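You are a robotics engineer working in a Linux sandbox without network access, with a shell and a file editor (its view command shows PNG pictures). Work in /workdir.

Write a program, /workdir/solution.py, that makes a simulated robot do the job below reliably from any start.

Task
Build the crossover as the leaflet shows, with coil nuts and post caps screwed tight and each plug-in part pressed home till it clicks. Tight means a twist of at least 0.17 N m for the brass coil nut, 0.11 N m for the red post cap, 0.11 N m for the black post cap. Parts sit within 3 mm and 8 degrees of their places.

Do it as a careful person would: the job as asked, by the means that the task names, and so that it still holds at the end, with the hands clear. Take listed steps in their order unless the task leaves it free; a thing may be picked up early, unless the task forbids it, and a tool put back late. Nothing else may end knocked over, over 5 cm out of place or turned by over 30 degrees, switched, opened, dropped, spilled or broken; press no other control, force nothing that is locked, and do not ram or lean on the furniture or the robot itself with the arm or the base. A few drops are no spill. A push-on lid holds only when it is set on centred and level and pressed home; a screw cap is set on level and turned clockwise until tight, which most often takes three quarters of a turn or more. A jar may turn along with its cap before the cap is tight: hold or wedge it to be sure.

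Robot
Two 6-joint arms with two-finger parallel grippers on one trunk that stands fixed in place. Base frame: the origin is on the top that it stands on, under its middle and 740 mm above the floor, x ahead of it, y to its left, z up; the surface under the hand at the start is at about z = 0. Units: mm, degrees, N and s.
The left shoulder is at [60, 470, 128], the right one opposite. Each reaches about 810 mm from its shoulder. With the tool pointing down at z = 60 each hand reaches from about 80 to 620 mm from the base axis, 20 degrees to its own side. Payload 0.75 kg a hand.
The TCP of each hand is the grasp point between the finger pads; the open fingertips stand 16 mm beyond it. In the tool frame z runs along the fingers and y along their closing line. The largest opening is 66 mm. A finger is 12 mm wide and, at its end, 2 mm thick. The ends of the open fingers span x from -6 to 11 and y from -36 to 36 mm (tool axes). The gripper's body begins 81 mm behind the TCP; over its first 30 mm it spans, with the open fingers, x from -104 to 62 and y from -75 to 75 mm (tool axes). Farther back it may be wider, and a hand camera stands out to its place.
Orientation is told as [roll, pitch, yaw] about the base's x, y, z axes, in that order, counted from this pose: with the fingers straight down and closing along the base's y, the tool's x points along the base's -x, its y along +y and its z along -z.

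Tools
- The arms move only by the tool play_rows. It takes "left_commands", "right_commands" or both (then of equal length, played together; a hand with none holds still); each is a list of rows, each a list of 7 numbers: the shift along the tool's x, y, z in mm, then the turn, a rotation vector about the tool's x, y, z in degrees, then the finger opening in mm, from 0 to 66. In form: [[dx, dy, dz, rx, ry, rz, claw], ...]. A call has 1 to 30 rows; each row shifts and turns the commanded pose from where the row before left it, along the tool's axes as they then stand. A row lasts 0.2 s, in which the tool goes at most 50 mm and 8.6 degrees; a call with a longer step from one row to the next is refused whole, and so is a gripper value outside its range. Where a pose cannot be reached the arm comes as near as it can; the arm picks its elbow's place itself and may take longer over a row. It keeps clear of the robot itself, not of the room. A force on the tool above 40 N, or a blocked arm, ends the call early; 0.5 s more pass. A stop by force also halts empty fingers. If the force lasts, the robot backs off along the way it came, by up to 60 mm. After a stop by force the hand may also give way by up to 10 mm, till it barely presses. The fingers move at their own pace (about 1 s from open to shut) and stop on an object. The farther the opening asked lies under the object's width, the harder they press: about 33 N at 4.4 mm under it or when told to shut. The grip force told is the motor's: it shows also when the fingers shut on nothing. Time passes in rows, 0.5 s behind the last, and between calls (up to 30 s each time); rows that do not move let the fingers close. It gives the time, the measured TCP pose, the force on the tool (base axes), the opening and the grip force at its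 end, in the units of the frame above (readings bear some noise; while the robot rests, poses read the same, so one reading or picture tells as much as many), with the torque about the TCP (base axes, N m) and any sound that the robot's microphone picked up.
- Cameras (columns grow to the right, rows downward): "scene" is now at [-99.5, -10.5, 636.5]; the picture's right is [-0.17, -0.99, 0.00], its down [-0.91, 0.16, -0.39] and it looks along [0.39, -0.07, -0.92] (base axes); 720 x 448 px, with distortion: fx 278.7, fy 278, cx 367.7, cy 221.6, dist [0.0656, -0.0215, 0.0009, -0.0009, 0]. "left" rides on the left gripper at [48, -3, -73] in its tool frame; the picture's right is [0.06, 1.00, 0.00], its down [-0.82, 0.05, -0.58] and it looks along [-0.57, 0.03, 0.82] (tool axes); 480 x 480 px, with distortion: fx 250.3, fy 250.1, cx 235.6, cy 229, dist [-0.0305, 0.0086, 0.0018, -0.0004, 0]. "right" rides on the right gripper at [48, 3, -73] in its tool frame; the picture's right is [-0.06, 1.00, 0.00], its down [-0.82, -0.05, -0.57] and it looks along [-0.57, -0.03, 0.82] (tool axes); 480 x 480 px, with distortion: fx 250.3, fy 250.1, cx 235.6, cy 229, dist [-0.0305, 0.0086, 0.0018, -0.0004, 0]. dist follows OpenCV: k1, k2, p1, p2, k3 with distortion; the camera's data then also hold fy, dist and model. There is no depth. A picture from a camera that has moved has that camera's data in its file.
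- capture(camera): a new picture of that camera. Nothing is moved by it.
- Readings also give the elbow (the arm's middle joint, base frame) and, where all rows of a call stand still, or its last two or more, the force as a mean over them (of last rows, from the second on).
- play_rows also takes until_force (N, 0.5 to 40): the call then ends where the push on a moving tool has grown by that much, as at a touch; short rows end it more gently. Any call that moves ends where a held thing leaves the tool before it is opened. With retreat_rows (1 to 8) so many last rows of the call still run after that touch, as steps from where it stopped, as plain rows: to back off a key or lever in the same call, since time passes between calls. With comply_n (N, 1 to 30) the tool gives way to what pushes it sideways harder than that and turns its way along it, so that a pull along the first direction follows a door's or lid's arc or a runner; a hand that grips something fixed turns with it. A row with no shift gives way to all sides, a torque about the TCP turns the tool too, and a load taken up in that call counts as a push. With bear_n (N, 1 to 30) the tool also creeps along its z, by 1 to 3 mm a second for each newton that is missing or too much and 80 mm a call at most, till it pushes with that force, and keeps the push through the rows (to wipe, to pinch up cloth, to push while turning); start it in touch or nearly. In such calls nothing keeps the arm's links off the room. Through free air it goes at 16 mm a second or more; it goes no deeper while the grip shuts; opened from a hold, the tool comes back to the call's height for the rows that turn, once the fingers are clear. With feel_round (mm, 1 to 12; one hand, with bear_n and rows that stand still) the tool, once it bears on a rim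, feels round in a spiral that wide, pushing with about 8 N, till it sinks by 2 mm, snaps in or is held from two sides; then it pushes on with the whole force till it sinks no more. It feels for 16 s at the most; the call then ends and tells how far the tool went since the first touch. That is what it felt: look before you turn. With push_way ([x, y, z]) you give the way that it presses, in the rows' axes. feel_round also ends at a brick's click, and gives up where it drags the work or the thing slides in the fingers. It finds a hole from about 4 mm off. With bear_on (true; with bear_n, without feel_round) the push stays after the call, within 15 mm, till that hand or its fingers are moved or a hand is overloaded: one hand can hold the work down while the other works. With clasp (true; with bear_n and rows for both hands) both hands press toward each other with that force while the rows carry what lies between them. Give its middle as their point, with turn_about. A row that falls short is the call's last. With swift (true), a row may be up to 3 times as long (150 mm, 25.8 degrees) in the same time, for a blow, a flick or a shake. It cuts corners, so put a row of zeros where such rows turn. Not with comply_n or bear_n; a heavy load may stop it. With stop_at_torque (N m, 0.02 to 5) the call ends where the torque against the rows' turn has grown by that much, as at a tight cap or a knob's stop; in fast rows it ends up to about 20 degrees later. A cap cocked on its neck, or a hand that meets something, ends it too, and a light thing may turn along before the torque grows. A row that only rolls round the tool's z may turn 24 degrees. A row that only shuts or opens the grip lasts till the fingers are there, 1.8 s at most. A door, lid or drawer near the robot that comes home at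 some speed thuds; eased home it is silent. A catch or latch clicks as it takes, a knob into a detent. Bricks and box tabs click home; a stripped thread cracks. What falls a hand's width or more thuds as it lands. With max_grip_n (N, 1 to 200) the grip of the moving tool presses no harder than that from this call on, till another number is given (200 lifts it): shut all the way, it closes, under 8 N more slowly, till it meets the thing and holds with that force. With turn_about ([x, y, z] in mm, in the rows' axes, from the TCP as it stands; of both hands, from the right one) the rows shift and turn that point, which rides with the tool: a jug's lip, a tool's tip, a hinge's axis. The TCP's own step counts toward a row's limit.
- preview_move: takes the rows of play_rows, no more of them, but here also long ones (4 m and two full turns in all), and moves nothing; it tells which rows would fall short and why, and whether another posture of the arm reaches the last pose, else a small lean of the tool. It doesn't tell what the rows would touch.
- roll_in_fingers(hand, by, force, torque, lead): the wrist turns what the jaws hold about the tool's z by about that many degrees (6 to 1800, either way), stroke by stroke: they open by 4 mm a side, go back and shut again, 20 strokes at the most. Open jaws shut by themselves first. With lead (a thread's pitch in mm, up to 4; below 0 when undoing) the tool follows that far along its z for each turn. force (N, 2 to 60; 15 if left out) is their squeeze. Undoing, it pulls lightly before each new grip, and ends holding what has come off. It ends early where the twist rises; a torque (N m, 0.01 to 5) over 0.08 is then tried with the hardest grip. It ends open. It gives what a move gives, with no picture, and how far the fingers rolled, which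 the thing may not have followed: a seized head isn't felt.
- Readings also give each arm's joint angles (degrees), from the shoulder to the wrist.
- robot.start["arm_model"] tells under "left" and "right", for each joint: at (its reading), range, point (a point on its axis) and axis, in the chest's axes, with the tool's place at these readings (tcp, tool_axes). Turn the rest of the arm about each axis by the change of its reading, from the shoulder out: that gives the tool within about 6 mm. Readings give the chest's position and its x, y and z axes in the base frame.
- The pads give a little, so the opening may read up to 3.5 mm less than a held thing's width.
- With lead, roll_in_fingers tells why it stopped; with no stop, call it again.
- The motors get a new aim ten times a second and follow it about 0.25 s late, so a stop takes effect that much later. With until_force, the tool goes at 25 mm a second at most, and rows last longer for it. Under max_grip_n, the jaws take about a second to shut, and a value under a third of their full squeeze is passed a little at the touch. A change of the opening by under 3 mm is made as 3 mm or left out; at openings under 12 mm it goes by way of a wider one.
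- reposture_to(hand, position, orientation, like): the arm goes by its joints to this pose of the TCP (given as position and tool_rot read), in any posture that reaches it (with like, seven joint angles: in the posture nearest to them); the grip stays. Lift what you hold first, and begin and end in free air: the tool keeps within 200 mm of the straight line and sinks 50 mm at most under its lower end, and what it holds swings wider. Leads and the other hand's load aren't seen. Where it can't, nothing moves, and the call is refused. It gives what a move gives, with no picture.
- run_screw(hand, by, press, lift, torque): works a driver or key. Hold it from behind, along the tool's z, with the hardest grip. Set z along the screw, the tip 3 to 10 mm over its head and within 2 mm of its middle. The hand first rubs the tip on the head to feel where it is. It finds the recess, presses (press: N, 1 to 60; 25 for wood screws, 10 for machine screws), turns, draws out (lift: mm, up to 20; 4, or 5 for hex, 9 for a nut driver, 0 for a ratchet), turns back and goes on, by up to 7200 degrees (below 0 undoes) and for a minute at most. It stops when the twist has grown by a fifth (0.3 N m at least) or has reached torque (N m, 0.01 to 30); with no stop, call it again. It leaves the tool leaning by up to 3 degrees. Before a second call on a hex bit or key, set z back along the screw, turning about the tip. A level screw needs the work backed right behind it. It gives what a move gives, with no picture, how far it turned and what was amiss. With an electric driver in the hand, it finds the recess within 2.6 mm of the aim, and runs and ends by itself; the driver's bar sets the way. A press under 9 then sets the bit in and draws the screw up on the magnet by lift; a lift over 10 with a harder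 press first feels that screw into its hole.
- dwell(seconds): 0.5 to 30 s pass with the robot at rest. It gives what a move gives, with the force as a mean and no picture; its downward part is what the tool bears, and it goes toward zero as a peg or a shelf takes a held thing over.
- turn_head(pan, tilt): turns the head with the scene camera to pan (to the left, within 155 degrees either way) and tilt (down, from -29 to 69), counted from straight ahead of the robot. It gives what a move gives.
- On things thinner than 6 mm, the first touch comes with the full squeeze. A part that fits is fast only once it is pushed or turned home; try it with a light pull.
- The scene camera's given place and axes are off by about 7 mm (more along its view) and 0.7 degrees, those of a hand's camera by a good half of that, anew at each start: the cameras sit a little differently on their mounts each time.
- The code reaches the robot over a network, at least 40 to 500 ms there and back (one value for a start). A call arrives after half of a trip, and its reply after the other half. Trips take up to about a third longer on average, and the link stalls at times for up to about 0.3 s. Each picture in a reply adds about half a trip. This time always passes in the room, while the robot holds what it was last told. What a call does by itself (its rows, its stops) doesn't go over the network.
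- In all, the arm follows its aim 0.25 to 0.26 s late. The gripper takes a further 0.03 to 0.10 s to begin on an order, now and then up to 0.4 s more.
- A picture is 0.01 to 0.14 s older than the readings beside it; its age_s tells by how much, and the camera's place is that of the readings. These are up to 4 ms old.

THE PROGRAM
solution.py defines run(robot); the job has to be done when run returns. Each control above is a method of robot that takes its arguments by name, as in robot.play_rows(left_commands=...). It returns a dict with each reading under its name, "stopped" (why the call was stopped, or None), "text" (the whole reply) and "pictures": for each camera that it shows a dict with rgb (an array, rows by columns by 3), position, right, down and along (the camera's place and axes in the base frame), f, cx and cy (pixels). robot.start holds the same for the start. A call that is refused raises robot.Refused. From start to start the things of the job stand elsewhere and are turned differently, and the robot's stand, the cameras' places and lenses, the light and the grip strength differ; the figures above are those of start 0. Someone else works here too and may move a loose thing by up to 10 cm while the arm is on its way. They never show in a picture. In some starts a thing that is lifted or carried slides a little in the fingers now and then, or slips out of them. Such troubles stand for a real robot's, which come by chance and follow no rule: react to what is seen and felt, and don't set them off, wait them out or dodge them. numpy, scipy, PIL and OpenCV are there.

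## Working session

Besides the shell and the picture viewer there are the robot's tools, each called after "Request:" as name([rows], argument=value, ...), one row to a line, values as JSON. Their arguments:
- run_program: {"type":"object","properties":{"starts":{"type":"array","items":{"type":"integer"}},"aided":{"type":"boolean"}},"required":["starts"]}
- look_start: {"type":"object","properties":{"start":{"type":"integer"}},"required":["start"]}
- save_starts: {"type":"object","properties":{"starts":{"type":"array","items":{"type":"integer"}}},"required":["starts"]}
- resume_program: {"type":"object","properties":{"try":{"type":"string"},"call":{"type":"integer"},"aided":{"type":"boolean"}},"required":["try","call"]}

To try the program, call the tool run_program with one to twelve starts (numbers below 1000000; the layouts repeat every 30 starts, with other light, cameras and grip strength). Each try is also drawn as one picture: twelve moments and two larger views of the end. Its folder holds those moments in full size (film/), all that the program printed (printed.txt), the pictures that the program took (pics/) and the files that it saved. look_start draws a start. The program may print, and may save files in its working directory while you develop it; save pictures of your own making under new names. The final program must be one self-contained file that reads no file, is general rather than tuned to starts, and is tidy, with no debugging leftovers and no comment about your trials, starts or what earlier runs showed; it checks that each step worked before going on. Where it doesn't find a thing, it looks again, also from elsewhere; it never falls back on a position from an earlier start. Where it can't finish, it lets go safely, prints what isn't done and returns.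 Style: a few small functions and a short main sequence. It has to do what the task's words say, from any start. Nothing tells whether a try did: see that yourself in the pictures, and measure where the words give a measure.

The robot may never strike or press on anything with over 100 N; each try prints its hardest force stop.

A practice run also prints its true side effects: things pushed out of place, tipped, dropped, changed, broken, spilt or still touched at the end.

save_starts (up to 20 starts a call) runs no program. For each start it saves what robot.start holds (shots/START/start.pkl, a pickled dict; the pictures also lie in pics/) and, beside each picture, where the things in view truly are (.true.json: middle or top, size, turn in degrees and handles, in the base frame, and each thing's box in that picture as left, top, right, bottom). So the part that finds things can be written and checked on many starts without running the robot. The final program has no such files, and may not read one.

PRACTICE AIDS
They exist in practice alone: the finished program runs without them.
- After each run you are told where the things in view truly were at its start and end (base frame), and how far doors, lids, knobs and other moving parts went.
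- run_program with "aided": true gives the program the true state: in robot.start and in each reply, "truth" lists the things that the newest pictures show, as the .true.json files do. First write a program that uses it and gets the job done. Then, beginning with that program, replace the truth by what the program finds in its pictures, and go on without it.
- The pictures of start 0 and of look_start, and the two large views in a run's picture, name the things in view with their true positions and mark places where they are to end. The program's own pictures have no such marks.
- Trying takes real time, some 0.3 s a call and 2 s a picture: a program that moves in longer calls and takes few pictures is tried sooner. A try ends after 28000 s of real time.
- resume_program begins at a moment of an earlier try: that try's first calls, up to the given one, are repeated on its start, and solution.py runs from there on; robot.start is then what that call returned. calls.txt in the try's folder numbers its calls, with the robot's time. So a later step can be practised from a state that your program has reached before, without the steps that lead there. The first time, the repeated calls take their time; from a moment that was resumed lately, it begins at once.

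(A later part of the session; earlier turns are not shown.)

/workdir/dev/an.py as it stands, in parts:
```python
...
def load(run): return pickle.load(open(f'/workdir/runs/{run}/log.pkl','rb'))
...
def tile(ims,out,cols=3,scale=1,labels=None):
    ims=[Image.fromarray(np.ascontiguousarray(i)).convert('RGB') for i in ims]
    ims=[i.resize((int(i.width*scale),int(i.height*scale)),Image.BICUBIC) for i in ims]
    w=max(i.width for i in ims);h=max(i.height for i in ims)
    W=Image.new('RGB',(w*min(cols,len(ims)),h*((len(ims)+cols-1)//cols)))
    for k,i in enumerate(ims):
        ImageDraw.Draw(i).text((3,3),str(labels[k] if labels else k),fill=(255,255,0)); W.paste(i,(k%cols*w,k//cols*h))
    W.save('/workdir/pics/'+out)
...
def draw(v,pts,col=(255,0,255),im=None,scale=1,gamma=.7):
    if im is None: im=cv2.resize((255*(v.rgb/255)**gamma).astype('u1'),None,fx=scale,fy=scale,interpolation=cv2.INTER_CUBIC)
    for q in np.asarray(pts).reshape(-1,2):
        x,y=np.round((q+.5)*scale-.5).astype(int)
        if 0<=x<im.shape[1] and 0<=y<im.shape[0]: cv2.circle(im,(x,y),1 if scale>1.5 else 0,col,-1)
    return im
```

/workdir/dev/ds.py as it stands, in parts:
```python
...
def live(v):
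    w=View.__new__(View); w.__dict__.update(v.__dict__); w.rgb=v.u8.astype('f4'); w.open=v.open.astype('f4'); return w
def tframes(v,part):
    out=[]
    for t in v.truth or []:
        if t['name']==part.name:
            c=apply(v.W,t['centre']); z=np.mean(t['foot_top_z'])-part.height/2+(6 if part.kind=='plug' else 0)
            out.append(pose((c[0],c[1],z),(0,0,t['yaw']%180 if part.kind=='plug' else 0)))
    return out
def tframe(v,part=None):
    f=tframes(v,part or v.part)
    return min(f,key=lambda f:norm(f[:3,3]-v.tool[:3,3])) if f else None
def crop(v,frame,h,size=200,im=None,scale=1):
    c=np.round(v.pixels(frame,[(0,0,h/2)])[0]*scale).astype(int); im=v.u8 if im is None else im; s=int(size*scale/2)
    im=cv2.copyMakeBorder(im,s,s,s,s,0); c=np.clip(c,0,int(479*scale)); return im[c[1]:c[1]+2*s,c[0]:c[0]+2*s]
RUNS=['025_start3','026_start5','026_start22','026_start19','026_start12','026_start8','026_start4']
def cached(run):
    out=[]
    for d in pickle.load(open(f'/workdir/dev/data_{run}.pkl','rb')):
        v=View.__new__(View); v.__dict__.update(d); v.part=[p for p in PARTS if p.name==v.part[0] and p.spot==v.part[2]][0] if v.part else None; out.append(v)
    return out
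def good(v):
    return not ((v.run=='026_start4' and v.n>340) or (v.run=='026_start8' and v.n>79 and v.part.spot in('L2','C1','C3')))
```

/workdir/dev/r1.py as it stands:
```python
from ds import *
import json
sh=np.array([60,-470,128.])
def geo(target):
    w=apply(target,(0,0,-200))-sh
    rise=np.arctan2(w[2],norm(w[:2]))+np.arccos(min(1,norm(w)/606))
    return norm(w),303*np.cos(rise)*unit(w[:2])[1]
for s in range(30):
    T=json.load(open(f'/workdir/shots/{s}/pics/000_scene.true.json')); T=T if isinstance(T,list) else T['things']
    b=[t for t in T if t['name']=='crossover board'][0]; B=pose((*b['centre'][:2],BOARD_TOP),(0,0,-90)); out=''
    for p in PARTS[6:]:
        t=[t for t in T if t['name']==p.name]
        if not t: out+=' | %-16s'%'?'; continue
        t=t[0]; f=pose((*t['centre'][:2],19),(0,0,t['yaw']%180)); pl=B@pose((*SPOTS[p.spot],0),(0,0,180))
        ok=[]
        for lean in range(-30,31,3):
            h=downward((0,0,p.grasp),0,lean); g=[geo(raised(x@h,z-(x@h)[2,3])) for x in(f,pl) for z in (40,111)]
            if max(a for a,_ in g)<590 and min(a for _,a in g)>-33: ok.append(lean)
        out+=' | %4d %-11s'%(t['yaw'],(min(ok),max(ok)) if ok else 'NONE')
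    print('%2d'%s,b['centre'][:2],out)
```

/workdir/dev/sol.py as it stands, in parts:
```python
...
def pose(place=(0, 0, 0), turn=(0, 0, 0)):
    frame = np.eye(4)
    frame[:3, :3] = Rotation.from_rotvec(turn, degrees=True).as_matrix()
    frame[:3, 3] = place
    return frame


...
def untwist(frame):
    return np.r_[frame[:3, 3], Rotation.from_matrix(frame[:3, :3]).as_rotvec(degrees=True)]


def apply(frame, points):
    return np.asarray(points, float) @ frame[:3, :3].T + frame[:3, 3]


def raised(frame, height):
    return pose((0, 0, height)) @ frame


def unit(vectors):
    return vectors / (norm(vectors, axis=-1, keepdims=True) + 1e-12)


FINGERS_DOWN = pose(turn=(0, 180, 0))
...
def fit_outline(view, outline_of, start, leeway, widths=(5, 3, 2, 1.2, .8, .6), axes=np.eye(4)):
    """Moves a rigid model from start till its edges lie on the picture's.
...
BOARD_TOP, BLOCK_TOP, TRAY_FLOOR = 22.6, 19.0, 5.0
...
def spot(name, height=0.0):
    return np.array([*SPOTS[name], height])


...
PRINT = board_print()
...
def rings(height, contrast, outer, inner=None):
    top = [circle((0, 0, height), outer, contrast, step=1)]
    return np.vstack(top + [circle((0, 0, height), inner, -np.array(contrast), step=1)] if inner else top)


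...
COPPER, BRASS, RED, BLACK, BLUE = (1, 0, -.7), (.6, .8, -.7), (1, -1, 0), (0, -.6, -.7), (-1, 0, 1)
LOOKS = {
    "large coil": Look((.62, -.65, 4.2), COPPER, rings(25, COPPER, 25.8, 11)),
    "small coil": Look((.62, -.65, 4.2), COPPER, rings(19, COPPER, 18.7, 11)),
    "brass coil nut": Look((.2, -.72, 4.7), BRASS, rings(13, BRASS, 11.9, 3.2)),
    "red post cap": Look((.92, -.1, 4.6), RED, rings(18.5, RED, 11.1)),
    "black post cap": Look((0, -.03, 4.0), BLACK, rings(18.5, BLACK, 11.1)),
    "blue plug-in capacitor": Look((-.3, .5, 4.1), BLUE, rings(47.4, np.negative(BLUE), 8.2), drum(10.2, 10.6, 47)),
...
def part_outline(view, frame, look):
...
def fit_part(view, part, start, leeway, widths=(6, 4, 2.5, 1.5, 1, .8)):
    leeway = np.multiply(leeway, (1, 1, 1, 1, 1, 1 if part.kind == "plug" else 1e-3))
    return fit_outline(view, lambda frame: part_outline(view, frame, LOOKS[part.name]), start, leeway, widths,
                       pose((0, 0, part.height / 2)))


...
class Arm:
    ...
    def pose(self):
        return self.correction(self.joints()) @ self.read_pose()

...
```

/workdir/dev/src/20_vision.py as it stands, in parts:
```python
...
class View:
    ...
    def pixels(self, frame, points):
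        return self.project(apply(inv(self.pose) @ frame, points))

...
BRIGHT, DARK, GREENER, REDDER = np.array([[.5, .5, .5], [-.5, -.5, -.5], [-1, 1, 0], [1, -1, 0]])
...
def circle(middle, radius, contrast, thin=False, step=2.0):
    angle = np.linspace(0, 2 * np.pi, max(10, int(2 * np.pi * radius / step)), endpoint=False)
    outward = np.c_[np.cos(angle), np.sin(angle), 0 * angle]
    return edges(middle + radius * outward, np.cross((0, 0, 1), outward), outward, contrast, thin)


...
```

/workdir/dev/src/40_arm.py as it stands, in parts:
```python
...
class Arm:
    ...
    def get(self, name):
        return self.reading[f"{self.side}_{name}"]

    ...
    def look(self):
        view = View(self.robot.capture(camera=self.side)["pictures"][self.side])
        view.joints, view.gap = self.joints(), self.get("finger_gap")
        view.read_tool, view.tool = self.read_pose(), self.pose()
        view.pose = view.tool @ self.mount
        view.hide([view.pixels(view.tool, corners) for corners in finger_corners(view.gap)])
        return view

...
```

```bash
cd /workdir/dev; sed -i 's/for z in (40,111)/for z in (40,64)/' r1.py; python3 r1.py | awk 'NR<=8 || NR==16 || NR==20 || NR==26 || NR==28'; cat > r2.py <<'E'
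from ds import *
# elbow model against readings; regrip views: height of threaded parts
for r in ['026_start4','026_start19']:
    L=load(r); m=[e for e in L if e['kind']=='mark'][0]['arms'][1]; out=[]
    for e in L:
        if e['kind']=='play_rows' and e.get('side')=='right':
            w=apply(inv(m['base'])@e['pose'],(0,0,-200))-m['shoulder']
            rise=np.arctan2(w[2],norm(w[:2]))+np.arccos(min(1,norm(w)/606)); out.append((303*np.cos(rise)*unit(w[:2])[1],e['reply']['right_elbow'][1]-m['shoulder'][1],norm(w),e['reply']['right_joint angles'][3]))
    out=np.array(out); print(r,m['shoulder'],untwist(m['base']),np.percentile(out[:,0]-out[:,1],[0,5,50,95,100]),out[:,1].min(),out[np.argsort(-out[:,2])[:3]])
    del L
E
python3 r2.py
```

```text
 0 [290.0, 25.0]  |  -86 (-30, -6)   |  -86 (-30, 9)    |  -86 (-30, 0)    |  -86 (-30, 18)   |  -86 (-30, 24)   |  -86 (-30, 30)  
 1 [290.0, 25.0]  |  -79 (-30, -6)   |  -79 (-30, 9)    |  -79 (-30, 0)    |  -79 (-30, 18)   |  -79 (-30, 24)   |  -79 (-30, 30)  
 2 [290.0, 25.0]  |  -81 (-30, -6)   |  -81 (-30, 9)    |  -81 (-30, 0)    |  -81 (-30, 18)   |  -81 (-30, 24)   |  -81 (-30, 30)  
 3 [240.0, -25.0]  |  -87 (-30, 15)   |  -87 (9, 30)     |  -87 (-30, 24)   |  -87 (-30, 30)   |  -87 (-15, 30)   |  -87 (-30, 30)  
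 4 [240.0, 25.0]  |  -83 (-30, 0)    |  -83 (6, 18)     |  -83 (-30, 6)    |  -83 (-30, 24)   |  -83 (-24, 30)   |  -83 (-30, 30)  
 5 [340.0, 25.0]  |  -85 (-30, -15)  |  -85 (-30, 0)    |  -85 (-30, -6)   |  -85 (-30, 9)    |  -85 (-30, 18)   |  -85 (-30, 30)  
 6 [290.0, 25.0]  |  -86 (-30, -6)   |  -86 (-30, 9)    |  -86 (-30, 0)    |  -86 (-30, 18)   |  -86 (-30, 24)   |  -86 (-30, 30)  
 7 [290.0, 25.0]  |  -88 (-30, -6)   |  -88 (-30, 9)    |  -88 (-30, 0)    |  -88 (-30, 18)   |  -88 (-30, 24)   |  -88 (-30, 30)  
15 [240.0, 25.0]  |  -98 (-30, 0)    |  -98 (6, 18)     |  -98 (-9, 6)     |  -98 (-30, 24)   |  -98 (-18, 30)   |  -98 (-30, 30)  
19 [290.0, 25.0]  | -106 (-30, -6)   | -106 (-6, 9)     | -106 (-30, 0)    | -106 (-30, 18)   | -106 (-30, 24)   | -106 (-30, 30)  
25 [240.0, 25.0]  |  -90 (-30, 0)    |  -90 (0, 18)     |  -90 (-30, 6)    |  -90 (-30, 24)   |  -90 (-30, 30)   |  -90 (-30, 30)  
27 [240.0, -25.0]  |  -83 (-30, 15)   |  -83 (-30, 30)   |  -83 (-30, 24)   |  -83 (-30, 30)   |  -83 (-12, 30)   |  -83 (-30, 30)  
026_start4 [  60.19 -470.18  128.  ] [-1.28 -8.19  2.93  0.03  0.16  0.56] [-6.05 -4.34 -3.1  -2.13  2.58] -51.92403759903851 [[235.59 238.18 589.7   37.8 ]
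 [236.73 239.08 584.31  42.1 ]
 [239.81 242.28 579.35  45.4 ]]
026_start19 [  60.  -470.   128.2] [-11.16  -7.57   0.09  -0.2   -0.18   0.9 ] [-3.91 -2.92 -2.16 -1.09  2.49] -32.80000000000001 [[229.48 232.   595.82  31.6 ]
 [234.57 237.1  590.51  36.8 ]
 [225.02 227.   586.44  40.1 ]]
```

```bash
cd /workdir/dev; sed -i 's/rings(25, COPPER, 25.8, 11)/rings(26, COPPER, 25.8, 11)/; s/rings(19, COPPER, 18.7, 11)/rings(20, COPPER, 18.7, 11)/' src/35_parts.py; cat src/*.py > sol.py; cat > k5.py <<'E'
from ds import *
import sys
def centred(held): return pose((held[0,3],0,held[2,3]),(0,np.degrees(np.arctan2(held[0,2],held[2,2])),0))
def cases():
  for r in RUNS[:6]:
    V=[v for v in cached(r) if v.part and good(v)]
    for i,v in enumerate(V):
      if v.tag=='pick' and V[i+1].tag!='pick' and 'sight' in V[i+1].tag:
        part=v.part; f=tframe(v); f[2,3]=19 if part.kind=='plug' else 5 if f[2,3]<15 else 22.6
        yield r,part,f,V[i-2:i+1],V[i+1:i+3]
if __name__=='__main__':
  R={}
  for r,part,f,P,S in cases():
    v=P[-1]; g=fit_part(live(v),part,f,(4,4,.3,.2,.2,5)); fr=g.frame.copy(); fr[2,3]=f[2,3]
    free=fit_part(live(v),part,f,(4,4,3,.2,.2,5))
    if part.kind!='plug': fr[:3,:3]=(v.tool@FINGERS_DOWN)[:3,:3]
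    held=centred(inv(v.tool)@fr); row=[g.whole,free.frame[2,3]-f[2,3],*(fr[:2,3]-f[:2,3])]
    for u in S:
        w=live(u)
        for d in (0,3,6):
            h=pose((0,0,-d))@held
            stay=fit_part(w,part,u.tool@h,(.4,.4,.2,.1,.2,.2),(1.5,1,.8))
            mv=max((fit_part(w,part,raised(u.tool@h,-z),(.8,.3,3,.2,3,.3),(3,2,1.5,1,.8)) for z in (0,4,8)),key=lambda f:f.whole)
            e=(inv(u.tool)@mv.frame)[:3,3]-held[:3,3]
            row+=[stay.whole,mv.whole,e[0],e[2]]
    R.setdefault(part.name,[]).append(row)
  pickle.dump(R,open('k5.pkl','wb'))
  for k,a in R.items():
    a=np.array(a); print(k,len(a),'grasp whole',a[:,0].min(),'zfree %.1f+-%.1f'%(a[:,1].mean(),a[:,1].std()),'xy',a[:,2:4].mean(0),a[:,2:4].std(0))
    for s in range(2):
      for j,d in enumerate((0,3,6)):
        b=a[:,4+12*s+4*j:][:,:4]; q=b[:,1]/(b[:,0]+.03)
        print('   sight',s,'slide',d,'stay %.2f..%.2f'%(b[:,0].min(),b[:,0].max()),'moved %.2f..%.2f'%(b[:,1].min(),b[:,1].max()),'ratio %.2f..%.2f'%(q.min(),q.max()),'ex %.1f..%.1f'%(b[:,2].min(),b[:,2].max()),'ez %.1f..%.1f'%(b[:,3].min(),b[:,3].max()))
E
time python3 k5.py
```

```text
large coil 6 grasp whole 0.8164168765476134 zfree 0.5+-0.5 xy [0.74 0.35] [0.71 0.27]
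   sight 0 slide 0 stay 0.70..0.73 moved 0.71..0.73 ratio 0.96..0.97 ex -0.7..0.3 ez -0.5..1.0
   sight 0 slide 3 stay 0.24..0.32 moved 0.71..0.73 ratio 2.03..2.65 ex -0.7..0.3 ez -0.5..1.0
   sight 0 slide 6 stay 0.22..0.31 moved 0.71..0.73 ratio 2.15..2.80 ex -0.7..0.4 ez -0.5..1.0
   sight 1 slide 0 stay 0.70..0.73 moved 0.71..0.73 ratio 0.96..0.97 ex -0.8..0.2 ez -0.4..0.9
   sight 1 slide 3 stay 0.25..0.31 moved 0.71..0.73 ratio 2.09..2.54 ex -0.8..0.2 ez -0.4..0.9
   sight 1 slide 6 stay 0.24..0.33 moved 0.71..0.73 ratio 2.01..2.69 ex -0.8..0.2 ez -0.4..0.9
small coil 11 grasp whole 0.8169041700750007 zfree 0.1+-0.7 xy [0.07 0.22] [0.42 0.35]
   sight 0 slide 0 stay 0.72..0.76 moved 0.73..0.76 ratio 0.96..0.99 ex -1.5..-0.2 ez -0.7..1.4
   sight 0 slide 3 stay 0.23..0.72 moved 0.73..0.76 ratio 0.99..2.81 ex -1.5..-0.2 ez -0.7..1.5
   sight 0 slide 6 stay 0.17..0.37 moved 0.73..0.76 ratio 1.88..3.82 ex -1.5..-0.2 ez -0.7..1.4
   sight 1 slide 0 stay 0.72..0.76 moved 0.72..0.76 ratio 0.96..0.98 ex -1.3..-0.1 ez -0.7..1.2
   sight 1 slide 3 stay 0.27..0.73 moved 0.72..0.76 ratio 0.99..2.41 ex -1.3..-0.2 ez -0.7..1.2
   sight 1 slide 6 stay 0.21..0.34 moved 0.73..0.76 ratio 1.98..3.22 ex -1.3..-0.1 ez -0.7..1.2
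brass coil nut 16 grasp whole 0.6433314572044387 zfree -1.0+-0.5 xy [0.05 0.17] [0.93 0.45]
   sight 0 slide 0 stay 0.21..0.45 moved 0.37..0.53 ratio 0.98..2.19 ex -0.6..1.0 ez -0.5..2.7
   sight 0 slide 3 stay 0.11..0.35 moved 0.33..0.53 ratio 1.16..3.35 ex -0.5..1.2 ez 0.5..2.5
   sight 0 slide 6 stay 0.03..0.21 moved 0.33..0.53 ratio 1.33..6.90 ex -0.5..1.2 ez -2.4..2.4
   sight 1 slide 0 stay 0.35..0.63 moved 0.42..0.58 ratio 0.79..1.14 ex -0.2..2.3 ez -2.5..1.0
   sight 1 slide 3 stay 0.08..0.50 moved 0.42..0.63 ratio 1.05..4.59 ex -0.4..2.1 ez -2.4..1.1
   sight 1 slide 6 stay 0.06..0.23 moved 0.42..0.63 ratio 2.01..5.85 ex -0.4..2.0 ez -1.1..0.8
red post cap 6 grasp whole 0.6286144133321322 zfree -0.4+-0.4 xy [ 0.43 -0.02] [0.56 0.33]
   sight 0 slide 0 stay 0.42..0.48 moved 0.53..0.63 ratio 1.13..1.35 ex -1.4..-0.7 ez 2.2..3.4
   sight 0 slide 3 stay 0.16..0.27 moved 0.53..0.63 ratio 1.93..2.76 ex -1.2..-0.7 ez 2.2..3.2
   sight 0 slide 6 stay 0.14..0.27 moved 0.53..0.63 ratio 1.96..3.80 ex -1.3..-0.7 ez 2.2..3.3
   sight 1 slide 0 stay 0.41..0.46 moved 0.51..0.64 ratio 1.12..1.34 ex -0.8..-0.2 ez 1.9..2.7
   sight 1 slide 3 stay 0.16..0.21 moved 0.51..0.65 ratio 2.39..2.87 ex -0.8..-0.2 ez 1.9..2.8
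   sight 1 slide 6 stay 0.09..0.23 moved 0.51..0.63 ratio 2.20..5.03 ex -0.9..-0.1 ez 1.8..2.8
black post cap 6 grasp whole 0.5895919947248024 zfree -2.8+-2.3 xy [0.51 0.3 ] [0.93 0.36]
   sight 0 slide 0 stay 0.37..0.51 moved 0.55..0.63 ratio 1.16..1.40 ex -1.3..-0.6 ez 1.8..3.2
   sight 0 slide 3 stay 0.27..0.37 moved 0.53..0.63 ratio 1.40..1.99 ex -1.2..-0.7 ez 1.9..3.1
   sight 0 slide 6 stay 0.21..0.31 moved 0.55..0.63 ratio 1.66..2.47 ex -1.1..-0.3 ez 1.4..2.9
   sight 1 slide 0 stay 0.36..0.46 moved 0.46..0.65 ratio 1.17..1.47 ex -1.2..0.1 ez 1.6..3.1
   sight 1 slide 3 stay 0.30..0.40 moved 0.47..0.65 ratio 1.30..1.94 ex -1.2..0.1 ez 1.6..3.2
   sight 1 slide 6 stay 0.18..0.35 moved 0.46..0.65 ratio 1.34..2.99 ex -1.1..0.2 ez 1.5..3.2
blue plug-in capacitor 5 grasp whole 0.7756293210730365 zfree -0.3+-0.5 xy [-0.48  0.49] [0.73 0.48]
   sight 0 slide 0 stay 0.55..0.61 moved 0.56..0.63 ratio 0.95..0.98 ex -0.3..0.7 ez -0.3..0.5
   sight 0 slide 3 stay 0.19..0.39 moved 0.55..0.63 ratio 1.48..2.52 ex -0.3..0.7 ez -0.3..0.5
   sight 0 slide 6 stay 0.15..0.28 moved 0.55..0.63 ratio 2.04..3.23 ex -0.3..0.7 ez -0.3..0.5
   sight 1 slide 0 stay 0.53..0.61 moved 0.56..0.63 ratio 0.95..1.00 ex -0.4..0.6 ez -0.2..0.7
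   sight 1 slide 3 stay 0.25..0.33 moved 0.56..0.63 ratio 1.75..1.99 ex -0.4..0.6 ez -0.2..0.7
   sight 1 slide 6 stay 0.21..0.25 moved 0.56..0.63 ratio 1.99..2.36 ex -0.4..0.6 ez -0.2..0.7
red capacitor 6 grasp whole 0.8141163716715429 zfree -0.3+-0.8 xy [-0.37  0.43] [0.52 0.78]
   sight 0 slide 0 stay 0.44..0.59 moved 0.55..0.62 ratio 0.94..1.19 ex -0.3..0.7 ez -1.8..2.0
   sight 0 slide 3 stay 0.24..0.48 moved 0.55..0.62 ratio 1.10..2.03 ex -0.3..0.7 ez -1.8..2.0
   sight 0 slide 6 stay 0.27..0.40 moved 0.56..0.62 ratio 1.38..1.90 ex -0.4..0.7 ez -1.8..2.1
   sight 1 slide 0 stay 0.39..0.57 moved 0.53..0.57 ratio 0.94..1.26 ex -0.4..0.8 ez -1.8..1.8
   sight 1 slide 3 stay 0.26..0.49 moved 0.53..0.58 ratio 1.01..1.80 ex -0.4..0.8 ez -1.8..1.8
   sight 1 slide 6 stay 0.16..0.36 moved 0.53..0.56 ratio 1.39..2.71 ex -0.4..0.8 ez -1.8..1.9
yellow capacitor 5 grasp whole 0.8114942775704451 zfree 0.6+-0.5 xy [-0.5   0.22] [0.46 0.07]
   sight 0 slide 0 stay 0.52..0.59 moved 0.53..0.60 ratio 0.95..0.97 ex -0.5..0.3 ez -0.7..0.8
   sight 0 slide 3 stay 0.28..0.51 moved 0.53..0.60 ratio 1.04..1.91 ex -0.5..0.3 ez -0.7..0.8
   sight 0 slide 6 stay 0.19..0.30 moved 0.53..0.60 ratio 1.79..2.77 ex -0.5..0.3 ez -0.7..0.8
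   sight 1 slide 0 stay 0.50..0.57 moved 0.52..0.57 ratio 0.95..1.00 ex -0.7..0.2 ez -0.7..0.7
   sight 1 slide 3 stay 0.28..0.50 moved 0.54..0.57 ratio 1.06..1.81 ex -0.6..2.4 ez -2.3..0.6
   sight 1 slide 6 stay 0.20..0.31 moved 0.52..0.57 ratio 1.65..2.30 ex -0.7..0.3 ez -0.6..0.6
white resistor 6 grasp whole 0.8267965214917874 zfree 0.3+-0.6 xy [-0.69  0.26] [0.69 0.3 ]
   sight 0 slide 0 stay 0.59..0.66 moved 0.60..0.67 ratio 0.96..0.98 ex -0.7..0.2 ez -1.3..0.8
   sight 0 slide 3 stay 0.52..0.64 moved 0.60..0.66 ratio 0.98..1.15 ex -0.7..0.2 ez -1.4..0.8
   sight 0 slide 6 stay 0.35..0.51 moved 0.60..0.66 ratio 1.23..1.58 ex -0.7..0.2 ez -1.4..0.6
   sight 1 slide 0 stay 0.61..0.68 moved 0.62..0.68 ratio 0.95..1.00 ex -0.7..0.2 ez -1.3..0.4
   sight 1 slide 3 stay 0.50..0.64 moved 0.62..0.68 ratio 0.97..1.23 ex -0.7..0.3 ez -1.3..0.4
   sight 1 slide 6 stay 0.40..0.52 moved 0.62..0.68 ratio 1.18..1.47 ex -0.7..0.3 ez -1.3..0.4
green resistor 6 grasp whole 0.778791085871896 zfree 0.0+-0.6 xy [-0.42 -0.07] [0.56 0.57]
   sight 0 slide 0 stay 0.51..0.69 moved 0.53..0.70 ratio 0.97..1.01 ex -0.9..0.1 ez -1.5..0.9
   sight 0 slide 3 stay 0.32..0.61 moved 0.53..0.70 ratio 1.00..1.64 ex -0.9..0.1 ez -1.4..0.9
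   sight 0 slide 6 stay 0.25..0.40 moved 0.53..0.69 ratio 1.48..2.49 ex -0.9..0.1 ez -1.6..0.9
   sight 1 slide 0 stay 0.45..0.60 moved 0.49..0.61 ratio 0.95..1.03 ex -1.1..0.8 ez -1.1..3.7
   sight 1 slide 3 stay 0.33..0.59 moved 0.48..0.61 ratio 0.97..1.34 ex -1.1..0.2 ez -1.1..1.7
   sight 1 slide 6 stay 0.26..0.40 moved 0.48..0.61 ratio 1.41..1.99 ex -1.1..0.2 ez -1.1..1.5
orange fuse 6 grasp whole 0.7897107167467611 zfree -0.1+-0.5 xy [-0.21  0.31] [0.66 0.28]
   sight 0 slide 0 stay 0.58..0.65 moved 0.60..0.66 ratio 0.96..0.99 ex -0.7..0.9 ez 0.2..1.5
   sight 0 slide 3 stay 0.36..0.55 moved 0.60..0.65 ratio 1.05..1.55 ex -0.8..0.9 ez 0.2..1.6
   sight 0 slide 6 stay 0.32..0.50 moved 0.60..0.65 ratio 1.15..1.72 ex -0.7..0.8 ez 0.2..1.5
   sight 1 slide 0 stay 0.53..0.65 moved 0.56..0.63 ratio 0.93..1.01 ex -0.7..1.4 ez -1.8..1.0
   sight 1 slide 3 stay 0.39..0.59 moved 0.54..0.65 ratio 1.02..1.33 ex -0.8..1.3 ez -1.4..1.1
   sight 1 slide 6 stay 0.39..0.52 moved 0.55..0.64 ratio 1.15..1.41 ex -0.8..1.3 ez -1.4..0.7
real	0m17.566s
user	0m17.332s
sys	0m0.392s
```

```bash
cd /workdir/dev; cat > k6.py <<'E'
from k5 import *
ims=[];lab=[];cnt={}
for r,part,f,P,S in cases():
    if part.kind!='thread' or cnt.get(part.name,0)>=2 or r not in('026_start5','026_start19'): continue
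    if part.name.startswith('brass') and (r,1) in cnt: continue
    cnt[(r,1)]=1
    v=P[-1]; g=fit_part(live(v),part,f,(4,4,.3,.2,.2,5)); fr=g.frame.copy(); fr[2,3]=f[2,3]; fr[:3,:3]=(v.tool@FINGERS_DOWN)[:3,:3]
    held=centred(inv(v.tool)@fr)
    for u,fr in [(v,fr)]+[(u,u.tool@held) for u in S]:
        w=live(u); im=draw(w,w.pixels(fr,part_outline(w,fr,LOOKS[part.name])[::2,:3]),scale=3,gamma=.55)
        im=draw(w,w.pixels(fr,circle((0,0,0),part.width/2,DARK,step=3)[:,:3]),(0,255,255),im,3)
        ims.append(crop(w,fr,part.height/2,110,im,3)); lab.append(u.tag)
tile(ims,'t1.png',6,.9,lab)
E
python3 k6.py
```

```text
(no output)
```

View /workdir/pics/t1.png

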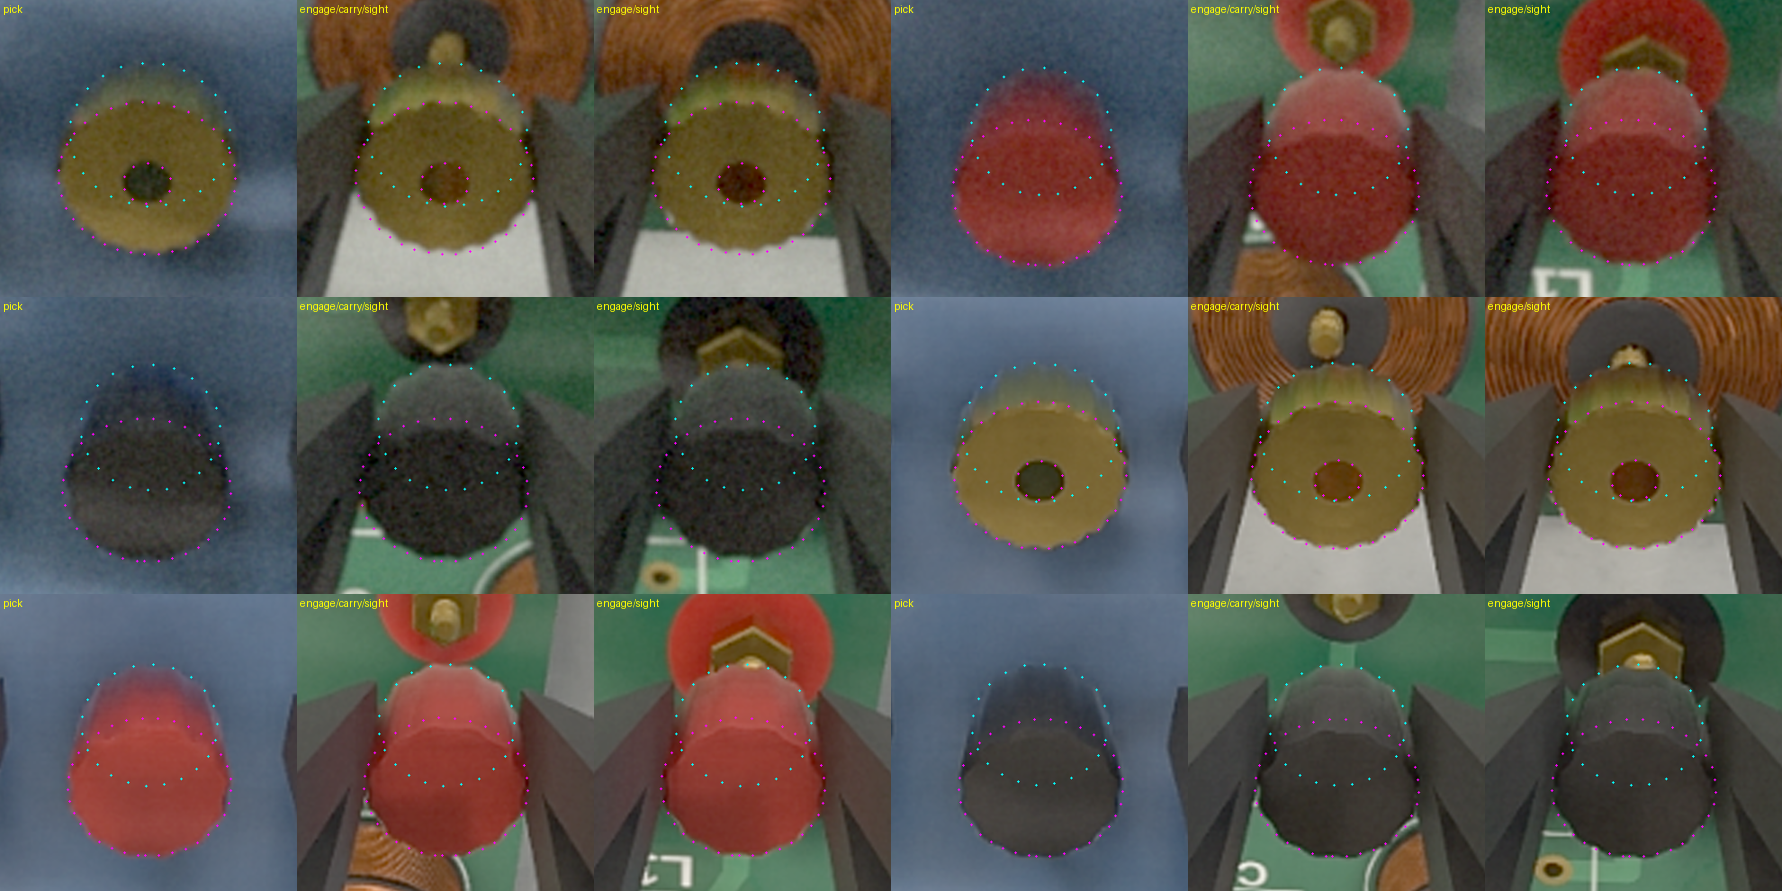

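```bash
cd /workdir/dev; cat > k7.py <<'E'
from k5 import *
C=[c for c in cases() if c[1].kind=='thread']
def far(r,h,col,lim=.45):
    o=rings(h,col,r); return o
for name,col in (('red post cap',RED),('black post cap',BLACK)):
  for h,rad,under in [(18.5,11.1,0),(20,10.5,0),(20,10.75,0),(20,10.5,1),(20,10.75,1)]:
    LOOKS[name]=LOOKS[name]._replace(rings=rings(h,col,rad))
    def outl(view,frame,look):
        o=look.rings
        if under:
            c=circle((0,0,0),rad,col,step=1.5); eye=unit((inv(frame)@view.pose)[:2,3]); o=np.vstack([o,c[c[:,6:8]@eye>.3]])
        return o
    sol.part_outline=outl
    A=[]
    for r,part,f,P,S in C:
        if part.name!=name: continue
        g=[fit_part(live(v),part,f,(4,4,.3,.2,.2,5)) for v in P]; v=P[-1]; fr=g[-1].frame.copy(); fr[2,3]=f[2,3]; fr[:3,:3]=(v.tool@FINGERS_DOWN)[:3,:3]
        held=centred(inv(v.tool)@fr); row=[x.whole for x in g]+[g[0].frame[0,3]-fr[0,3],fr[0,3]-f[0,3]]
        for u in S:
            mv=max((fit_part(live(u),part,raised(u.tool@held,-z),(.8,.3,3,.2,3,.3),(3,2,1.5,1,.8)) for z in (0,4,8)),key=lambda f:f.whole)
            e=(inv(u.tool)@mv.frame)[:3,3]-held[:3,3]; row+=[mv.whole,e[0],e[2]]
        A.append(row)
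    A=np.array(A); print(name,h,rad,under,'\n  ',A.mean(0),'\n  ',A.std(0))
E
python3 k7.py
```

```text
red post cap 18.5 11.1 0 
   [ 0.69  0.66  0.65 -0.49  0.43  0.58 -1.02  2.85  0.58 -0.52  2.27] 
   [0.04 0.03 0.01 0.33 0.56 0.03 0.27 0.42 0.04 0.24 0.27]
red post cap 20 10.5 0 
   [ 0.65  0.62  0.64  0.02 -0.21  0.61 -0.32  1.47  0.61  0.21  0.92] 
   [0.05 0.03 0.03 0.66 0.8  0.04 0.28 0.52 0.04 0.23 0.52]
red post cap 20 10.75 0 
   [ 0.69  0.66  0.65  0.01 -0.51  0.6  -0.75  2.35  0.59 -0.23  1.76] 
   [0.04 0.03 0.03 0.34 0.5  0.03 0.31 0.45 0.04 0.22 0.36]
red post cap 20 10.5 1 
   [ 0.65  0.64  0.66 -0.14  0.47  0.63  0.17  1.65  0.63 -1.87  3.24] 
   [0.03 0.03 0.02 0.31 0.52 0.06 0.53 0.36 0.04 0.3  0.38]
red post cap 20 10.75 1 
   [ 0.62  0.59  0.62 -0.53  0.69  0.62 -0.39  3.12  0.62 -2.31  4.64] 
   [0.05 0.05 0.04 0.47 0.56 0.06 0.58 0.39 0.04 0.33 0.34]
black post cap 18.5 11.1 0 
   [ 0.72  0.65  0.62 -0.85  0.51  0.59 -1.07  2.59  0.58 -0.72  2.32] 
   [0.03 0.04 0.02 0.22 0.93 0.03 0.22 0.47 0.06 0.42 0.52]
black post cap 20 10.5 0 
   [ 0.69  0.67  0.62 -0.73 -0.02  0.62 -0.17  1.19  0.59  0.19  0.91] 
   [0.04 0.04 0.05 0.37 0.97 0.02 0.26 0.28 0.06 0.31 0.5 ]
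black post cap 20 10.75 0 
   [ 0.72  0.66  0.61 -0.48 -0.37  0.61 -0.74  2.12  0.58 -0.41  1.86] 
   [0.03 0.04 0.03 0.25 0.97 0.03 0.21 0.36 0.05 0.32 0.5 ]
black post cap 20 10.5 1 
   [ 0.61  0.62  0.6  -1.03  0.71  0.65 -2.37  3.57  0.61 -2.34  3.61] 
   [0.03 0.03 0.03 0.25 0.82 0.02 0.58 0.78 0.05 0.75 0.92]
black post cap 20 10.75 1 
   [ 0.63  0.61  0.55 -0.66 -0.08  0.62 -2.26  3.58  0.56 -0.01  2.66] 
   [0.03 0.06 0.05 0.58 1.   0.06 2.27 1.95 0.05 1.5  3.09]
```

```bash
cd /workdir/dev; sed -i 's/rings(18.5, RED, 11.1)/rings(20, RED, 10.5)/; s/rings(18.5, BLACK, 11.1)/rings(20, BLACK, 10.5)/' src/35_parts.py; cat src/*.py > sol.py; cat > k8.py <<'E'
from ds import *
for r in RUNS[:5]:
  for v in cached(r):
    if v.part and 'regrip' in v.tag and good(v):
        part=v.part; w=live(v); b=fit_outline(w,lambda _:PRINT,v.board,(3,3,.5,.2,.2,1)); B=b.frame
        t=[t for t in v.truth if t['name']==part.name]; t=min(t,key=lambda t:norm(np.subtract(t['centre'],v.tool[:3,3])))
        fits=[fit_part(w,part,B@pose(spot(part.spot,h)),(.3,.3,2,.1,.1,.1),(2,1.5,1,.8)) for h in (part.seat,part.rest)]
        print(r,part.spot,'board %.2f %.2f'%(b.share,b.whole),'true',t['foot_top_z'][0]-BOARD_TOP,*['| %.2f %s'%(f.whole,apply(inv(B),f.frame[:3,3])-spot(part.spot)) for f in fits],'hand %.1f'%(apply(inv(B),v.tool[:3,3])[2]-part.grasp))
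E
python3 k8.py
```

```text
025_start3 L1 board 0.69 0.22 true 30.4 | 0.38 [ 0.32  0.43 28.52] | 0.62 [-0.    0.11 31.25] hand 32.1
025_start3 L1 board 0.69 0.22 true 30.4 | 0.40 [ 0.35  0.73 27.67] | 0.61 [ 0.31  0.24 31.03] hand 30.8
025_start3 L1 board 0.70 0.22 true 29.4 | 0.57 [-0.25  0.03 28.65] | 0.57 [-0.1   0.11 29.02] hand 29.0
025_start3 L1 board 0.68 0.21 true 28.4 | 0.65 [-0.39 -0.1  27.6 ] | 0.66 [-0.3  -0.08 27.8 ] hand 28.6
025_start3 L1 board 0.68 0.21 true 27.4 | 0.63 [-0.26  0.02 26.71] | 0.33 [ 0.24 -0.38 31.24] hand 29.4
025_start3 L1 board 0.68 0.21 true 26.4 | 0.69 [-0.32  0.   25.7 ] | 0.29 [ 0.22 -0.02 31.32] hand 27.5
025_start3 L1 board 0.69 0.21 true 25.4 | 0.73 [-0.37 -0.07 24.74] | 0.33 [ 0.29  0.45 31.  ] hand 26.2
025_start3 L2 board 0.74 0.28 true 25.4 | 0.31 [ 0.13 -0.07 19.6 ] | 0.68 [ 0.19 -0.15 24.73] hand 25.7
025_start3 L2 board 0.75 0.28 true 24.4 | 0.64 [ 0.31 -0.26 23.66] | 0.64 [ 0.25 -0.19 23.8 ] hand 25.0
025_start3 L2 board 0.75 0.28 true 23.4 | 0.66 [ 0.18 -0.17 22.94] | 0.66 [ 0.14 -0.13 23.03] hand 25.0
025_start3 L2 board 0.74 0.28 true 22.4 | 0.68 [ 0.36 -0.31 21.86] | 0.68 [ 0.31 -0.26 21.96] hand 24.6
025_start3 L2 board 0.74 0.27 true 21.4 | 0.64 [ 0.26 -0.29 21.02] | 0.64 [ 0.23 -0.25 21.11] hand 23.4
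025_start3 L2 board 0.74 0.27 true 20.4 | 0.66 [ 0.28 -0.26 20.19] | 0.66 [ 0.23 -0.22 20.29] hand 22.3
025_start3 L2 board 0.74 0.26 true 19.4 | 0.63 [ 0.32 -0.27 19.2 ] | 0.18 [-0.21 -0.01 24.56] hand 21.0
025_start3 IN+ board 0.63 0.12 true 10.399999999999999 | 0.62 [ 0.56  0.06 10.61] | 0.62 [ 0.67  0.07 10.76] hand 12.9
025_start3 IN+ board 0.63 0.13 true 9.399999999999999 | 0.65 [0.53 0.08 9.74] | 0.67 [0.68 0.08 9.92] hand 16.3
025_start3 IN+ board 0.64 0.13 true 9.399999999999999 | 0.67 [0.42 0.07 8.82] | 0.66 [0.51 0.06 8.95] hand 15.3
025_start3 IN+ board 0.64 0.12 true 8.399999999999999 | 0.66 [0.47 0.09 8.01] | 0.66 [0.54 0.09 8.12] hand 14.2
025_start3 IN- board 0.74 0.23 true 10.399999999999999 | 0.56 [-0.1   0.03 10.34] | 0.56 [-0.02  0.02 10.46] hand 11.4
025_start3 IN- board 0.75 0.25 true 9.399999999999999 | 0.61 [0.19 0.05 9.42] | 0.61 [0.26 0.05 9.54] hand 15.8
025_start3 IN- board 0.74 0.23 true 9.399999999999999 | 0.59 [0.43 0.08 8.72] | 0.42 [-0.15  1.   11.12] hand 14.0
025_start3 IN- board 0.74 0.24 true 8.399999999999999 | 0.62 [0.15 0.06 7.69] | 0.39 [ 0.01  0.4  11.33] hand 13.8
026_start5 L1 board 0.66 0.21 true 30.4 | 0.41 [ 0.17  0.08 27.15] | 0.63 [ 0.42  0.24 31.95] hand 30.4
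026_start5 L2 board 0.76 0.33 true 25.4 | 0.26 [-0.23  0.1  22.68] | 0.63 [ 0.15 -0.24 24.71] hand 23.6
026_start5 IN+ board 0.67 0.10 true 10.399999999999999 | 0.63 [ 0.46 -0.01  9.91] | 0.64 [ 0.55  0.02 10.05] hand 10.9
026_start5 IN- board 0.72 0.19 true 10.399999999999999 | 0.58 [0.07 0.18 9.48] | 0.45 [-0.63  0.68 11.91] hand 10.5
026_start22 L1 board 0.67 0.22 true 30.4 | 0.34 [ 0.16  0.51 26.08] | 0.66 [-0.01  0.07 31.02] hand 30.9
026_start22 L2 board 0.77 0.36 true 25.4 | 0.75 [ 0.15 -0.2  24.71] | 0.76 [ 0.13 -0.17 24.78] hand 26.0
026_start22 IN+ board 0.65 0.13 true 10.399999999999999 | 0.62 [0.15 0.05 9.59] | 0.62 [0.28 0.07 9.74] hand 10.3
026_start22 IN- board 0.73 0.24 true 10.399999999999999 | 0.57 [0.14 0.09 9.64] | 0.57 [0.26 0.11 9.78] hand 10.7
026_start19 L1 board 0.67 0.21 true 30.4 | 0.34 [-0.16  0.04 25.98] | 0.67 [ 0.02  0.16 31.27] hand 30.2
026_start19 L2 board 0.72 0.33 true 25.4 | 0.31 [ 0.09  0.14 24.16] | 0.66 [ 0.09 -0.15 24.84] hand 24.4
026_start19 IN+ board 0.65 0.11 true 10.399999999999999 | 0.63 [ 0.21 -0.02  9.68] | 0.64 [ 0.29 -0.    9.8 ] hand 10.3
026_start19 IN- board 0.77 0.22 true 10.399999999999999 | 0.56 [0.06 0.14 9.77] | 0.56 [0.14 0.15 9.89] hand 9.3
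026_start12 L1 board 0.63 0.17 true 30.4 | 0.40 [ 0.46  0.47 29.12] | 0.59 [ 0.05  0.29 31.72] hand 31.4
026_start12 L2 board 0.71 0.29 true 25.4 | 0.31 [-0.33 -0.09 21.57] | 0.68 [ 0.19 -0.54 24.46] hand 24.2
026_start12 IN+ board 0.68 0.10 true 10.399999999999999 | 0.66 [ 0.24 -0.01  9.77] | 0.66 [0.31 0.   9.87] hand 9.5
026_start12 IN- board 0.73 0.17 true 10.399999999999999 | 0.65 [ 0.43  0.19 10.14] | 0.65 [ 0.47  0.2  10.21] hand 8.8
```

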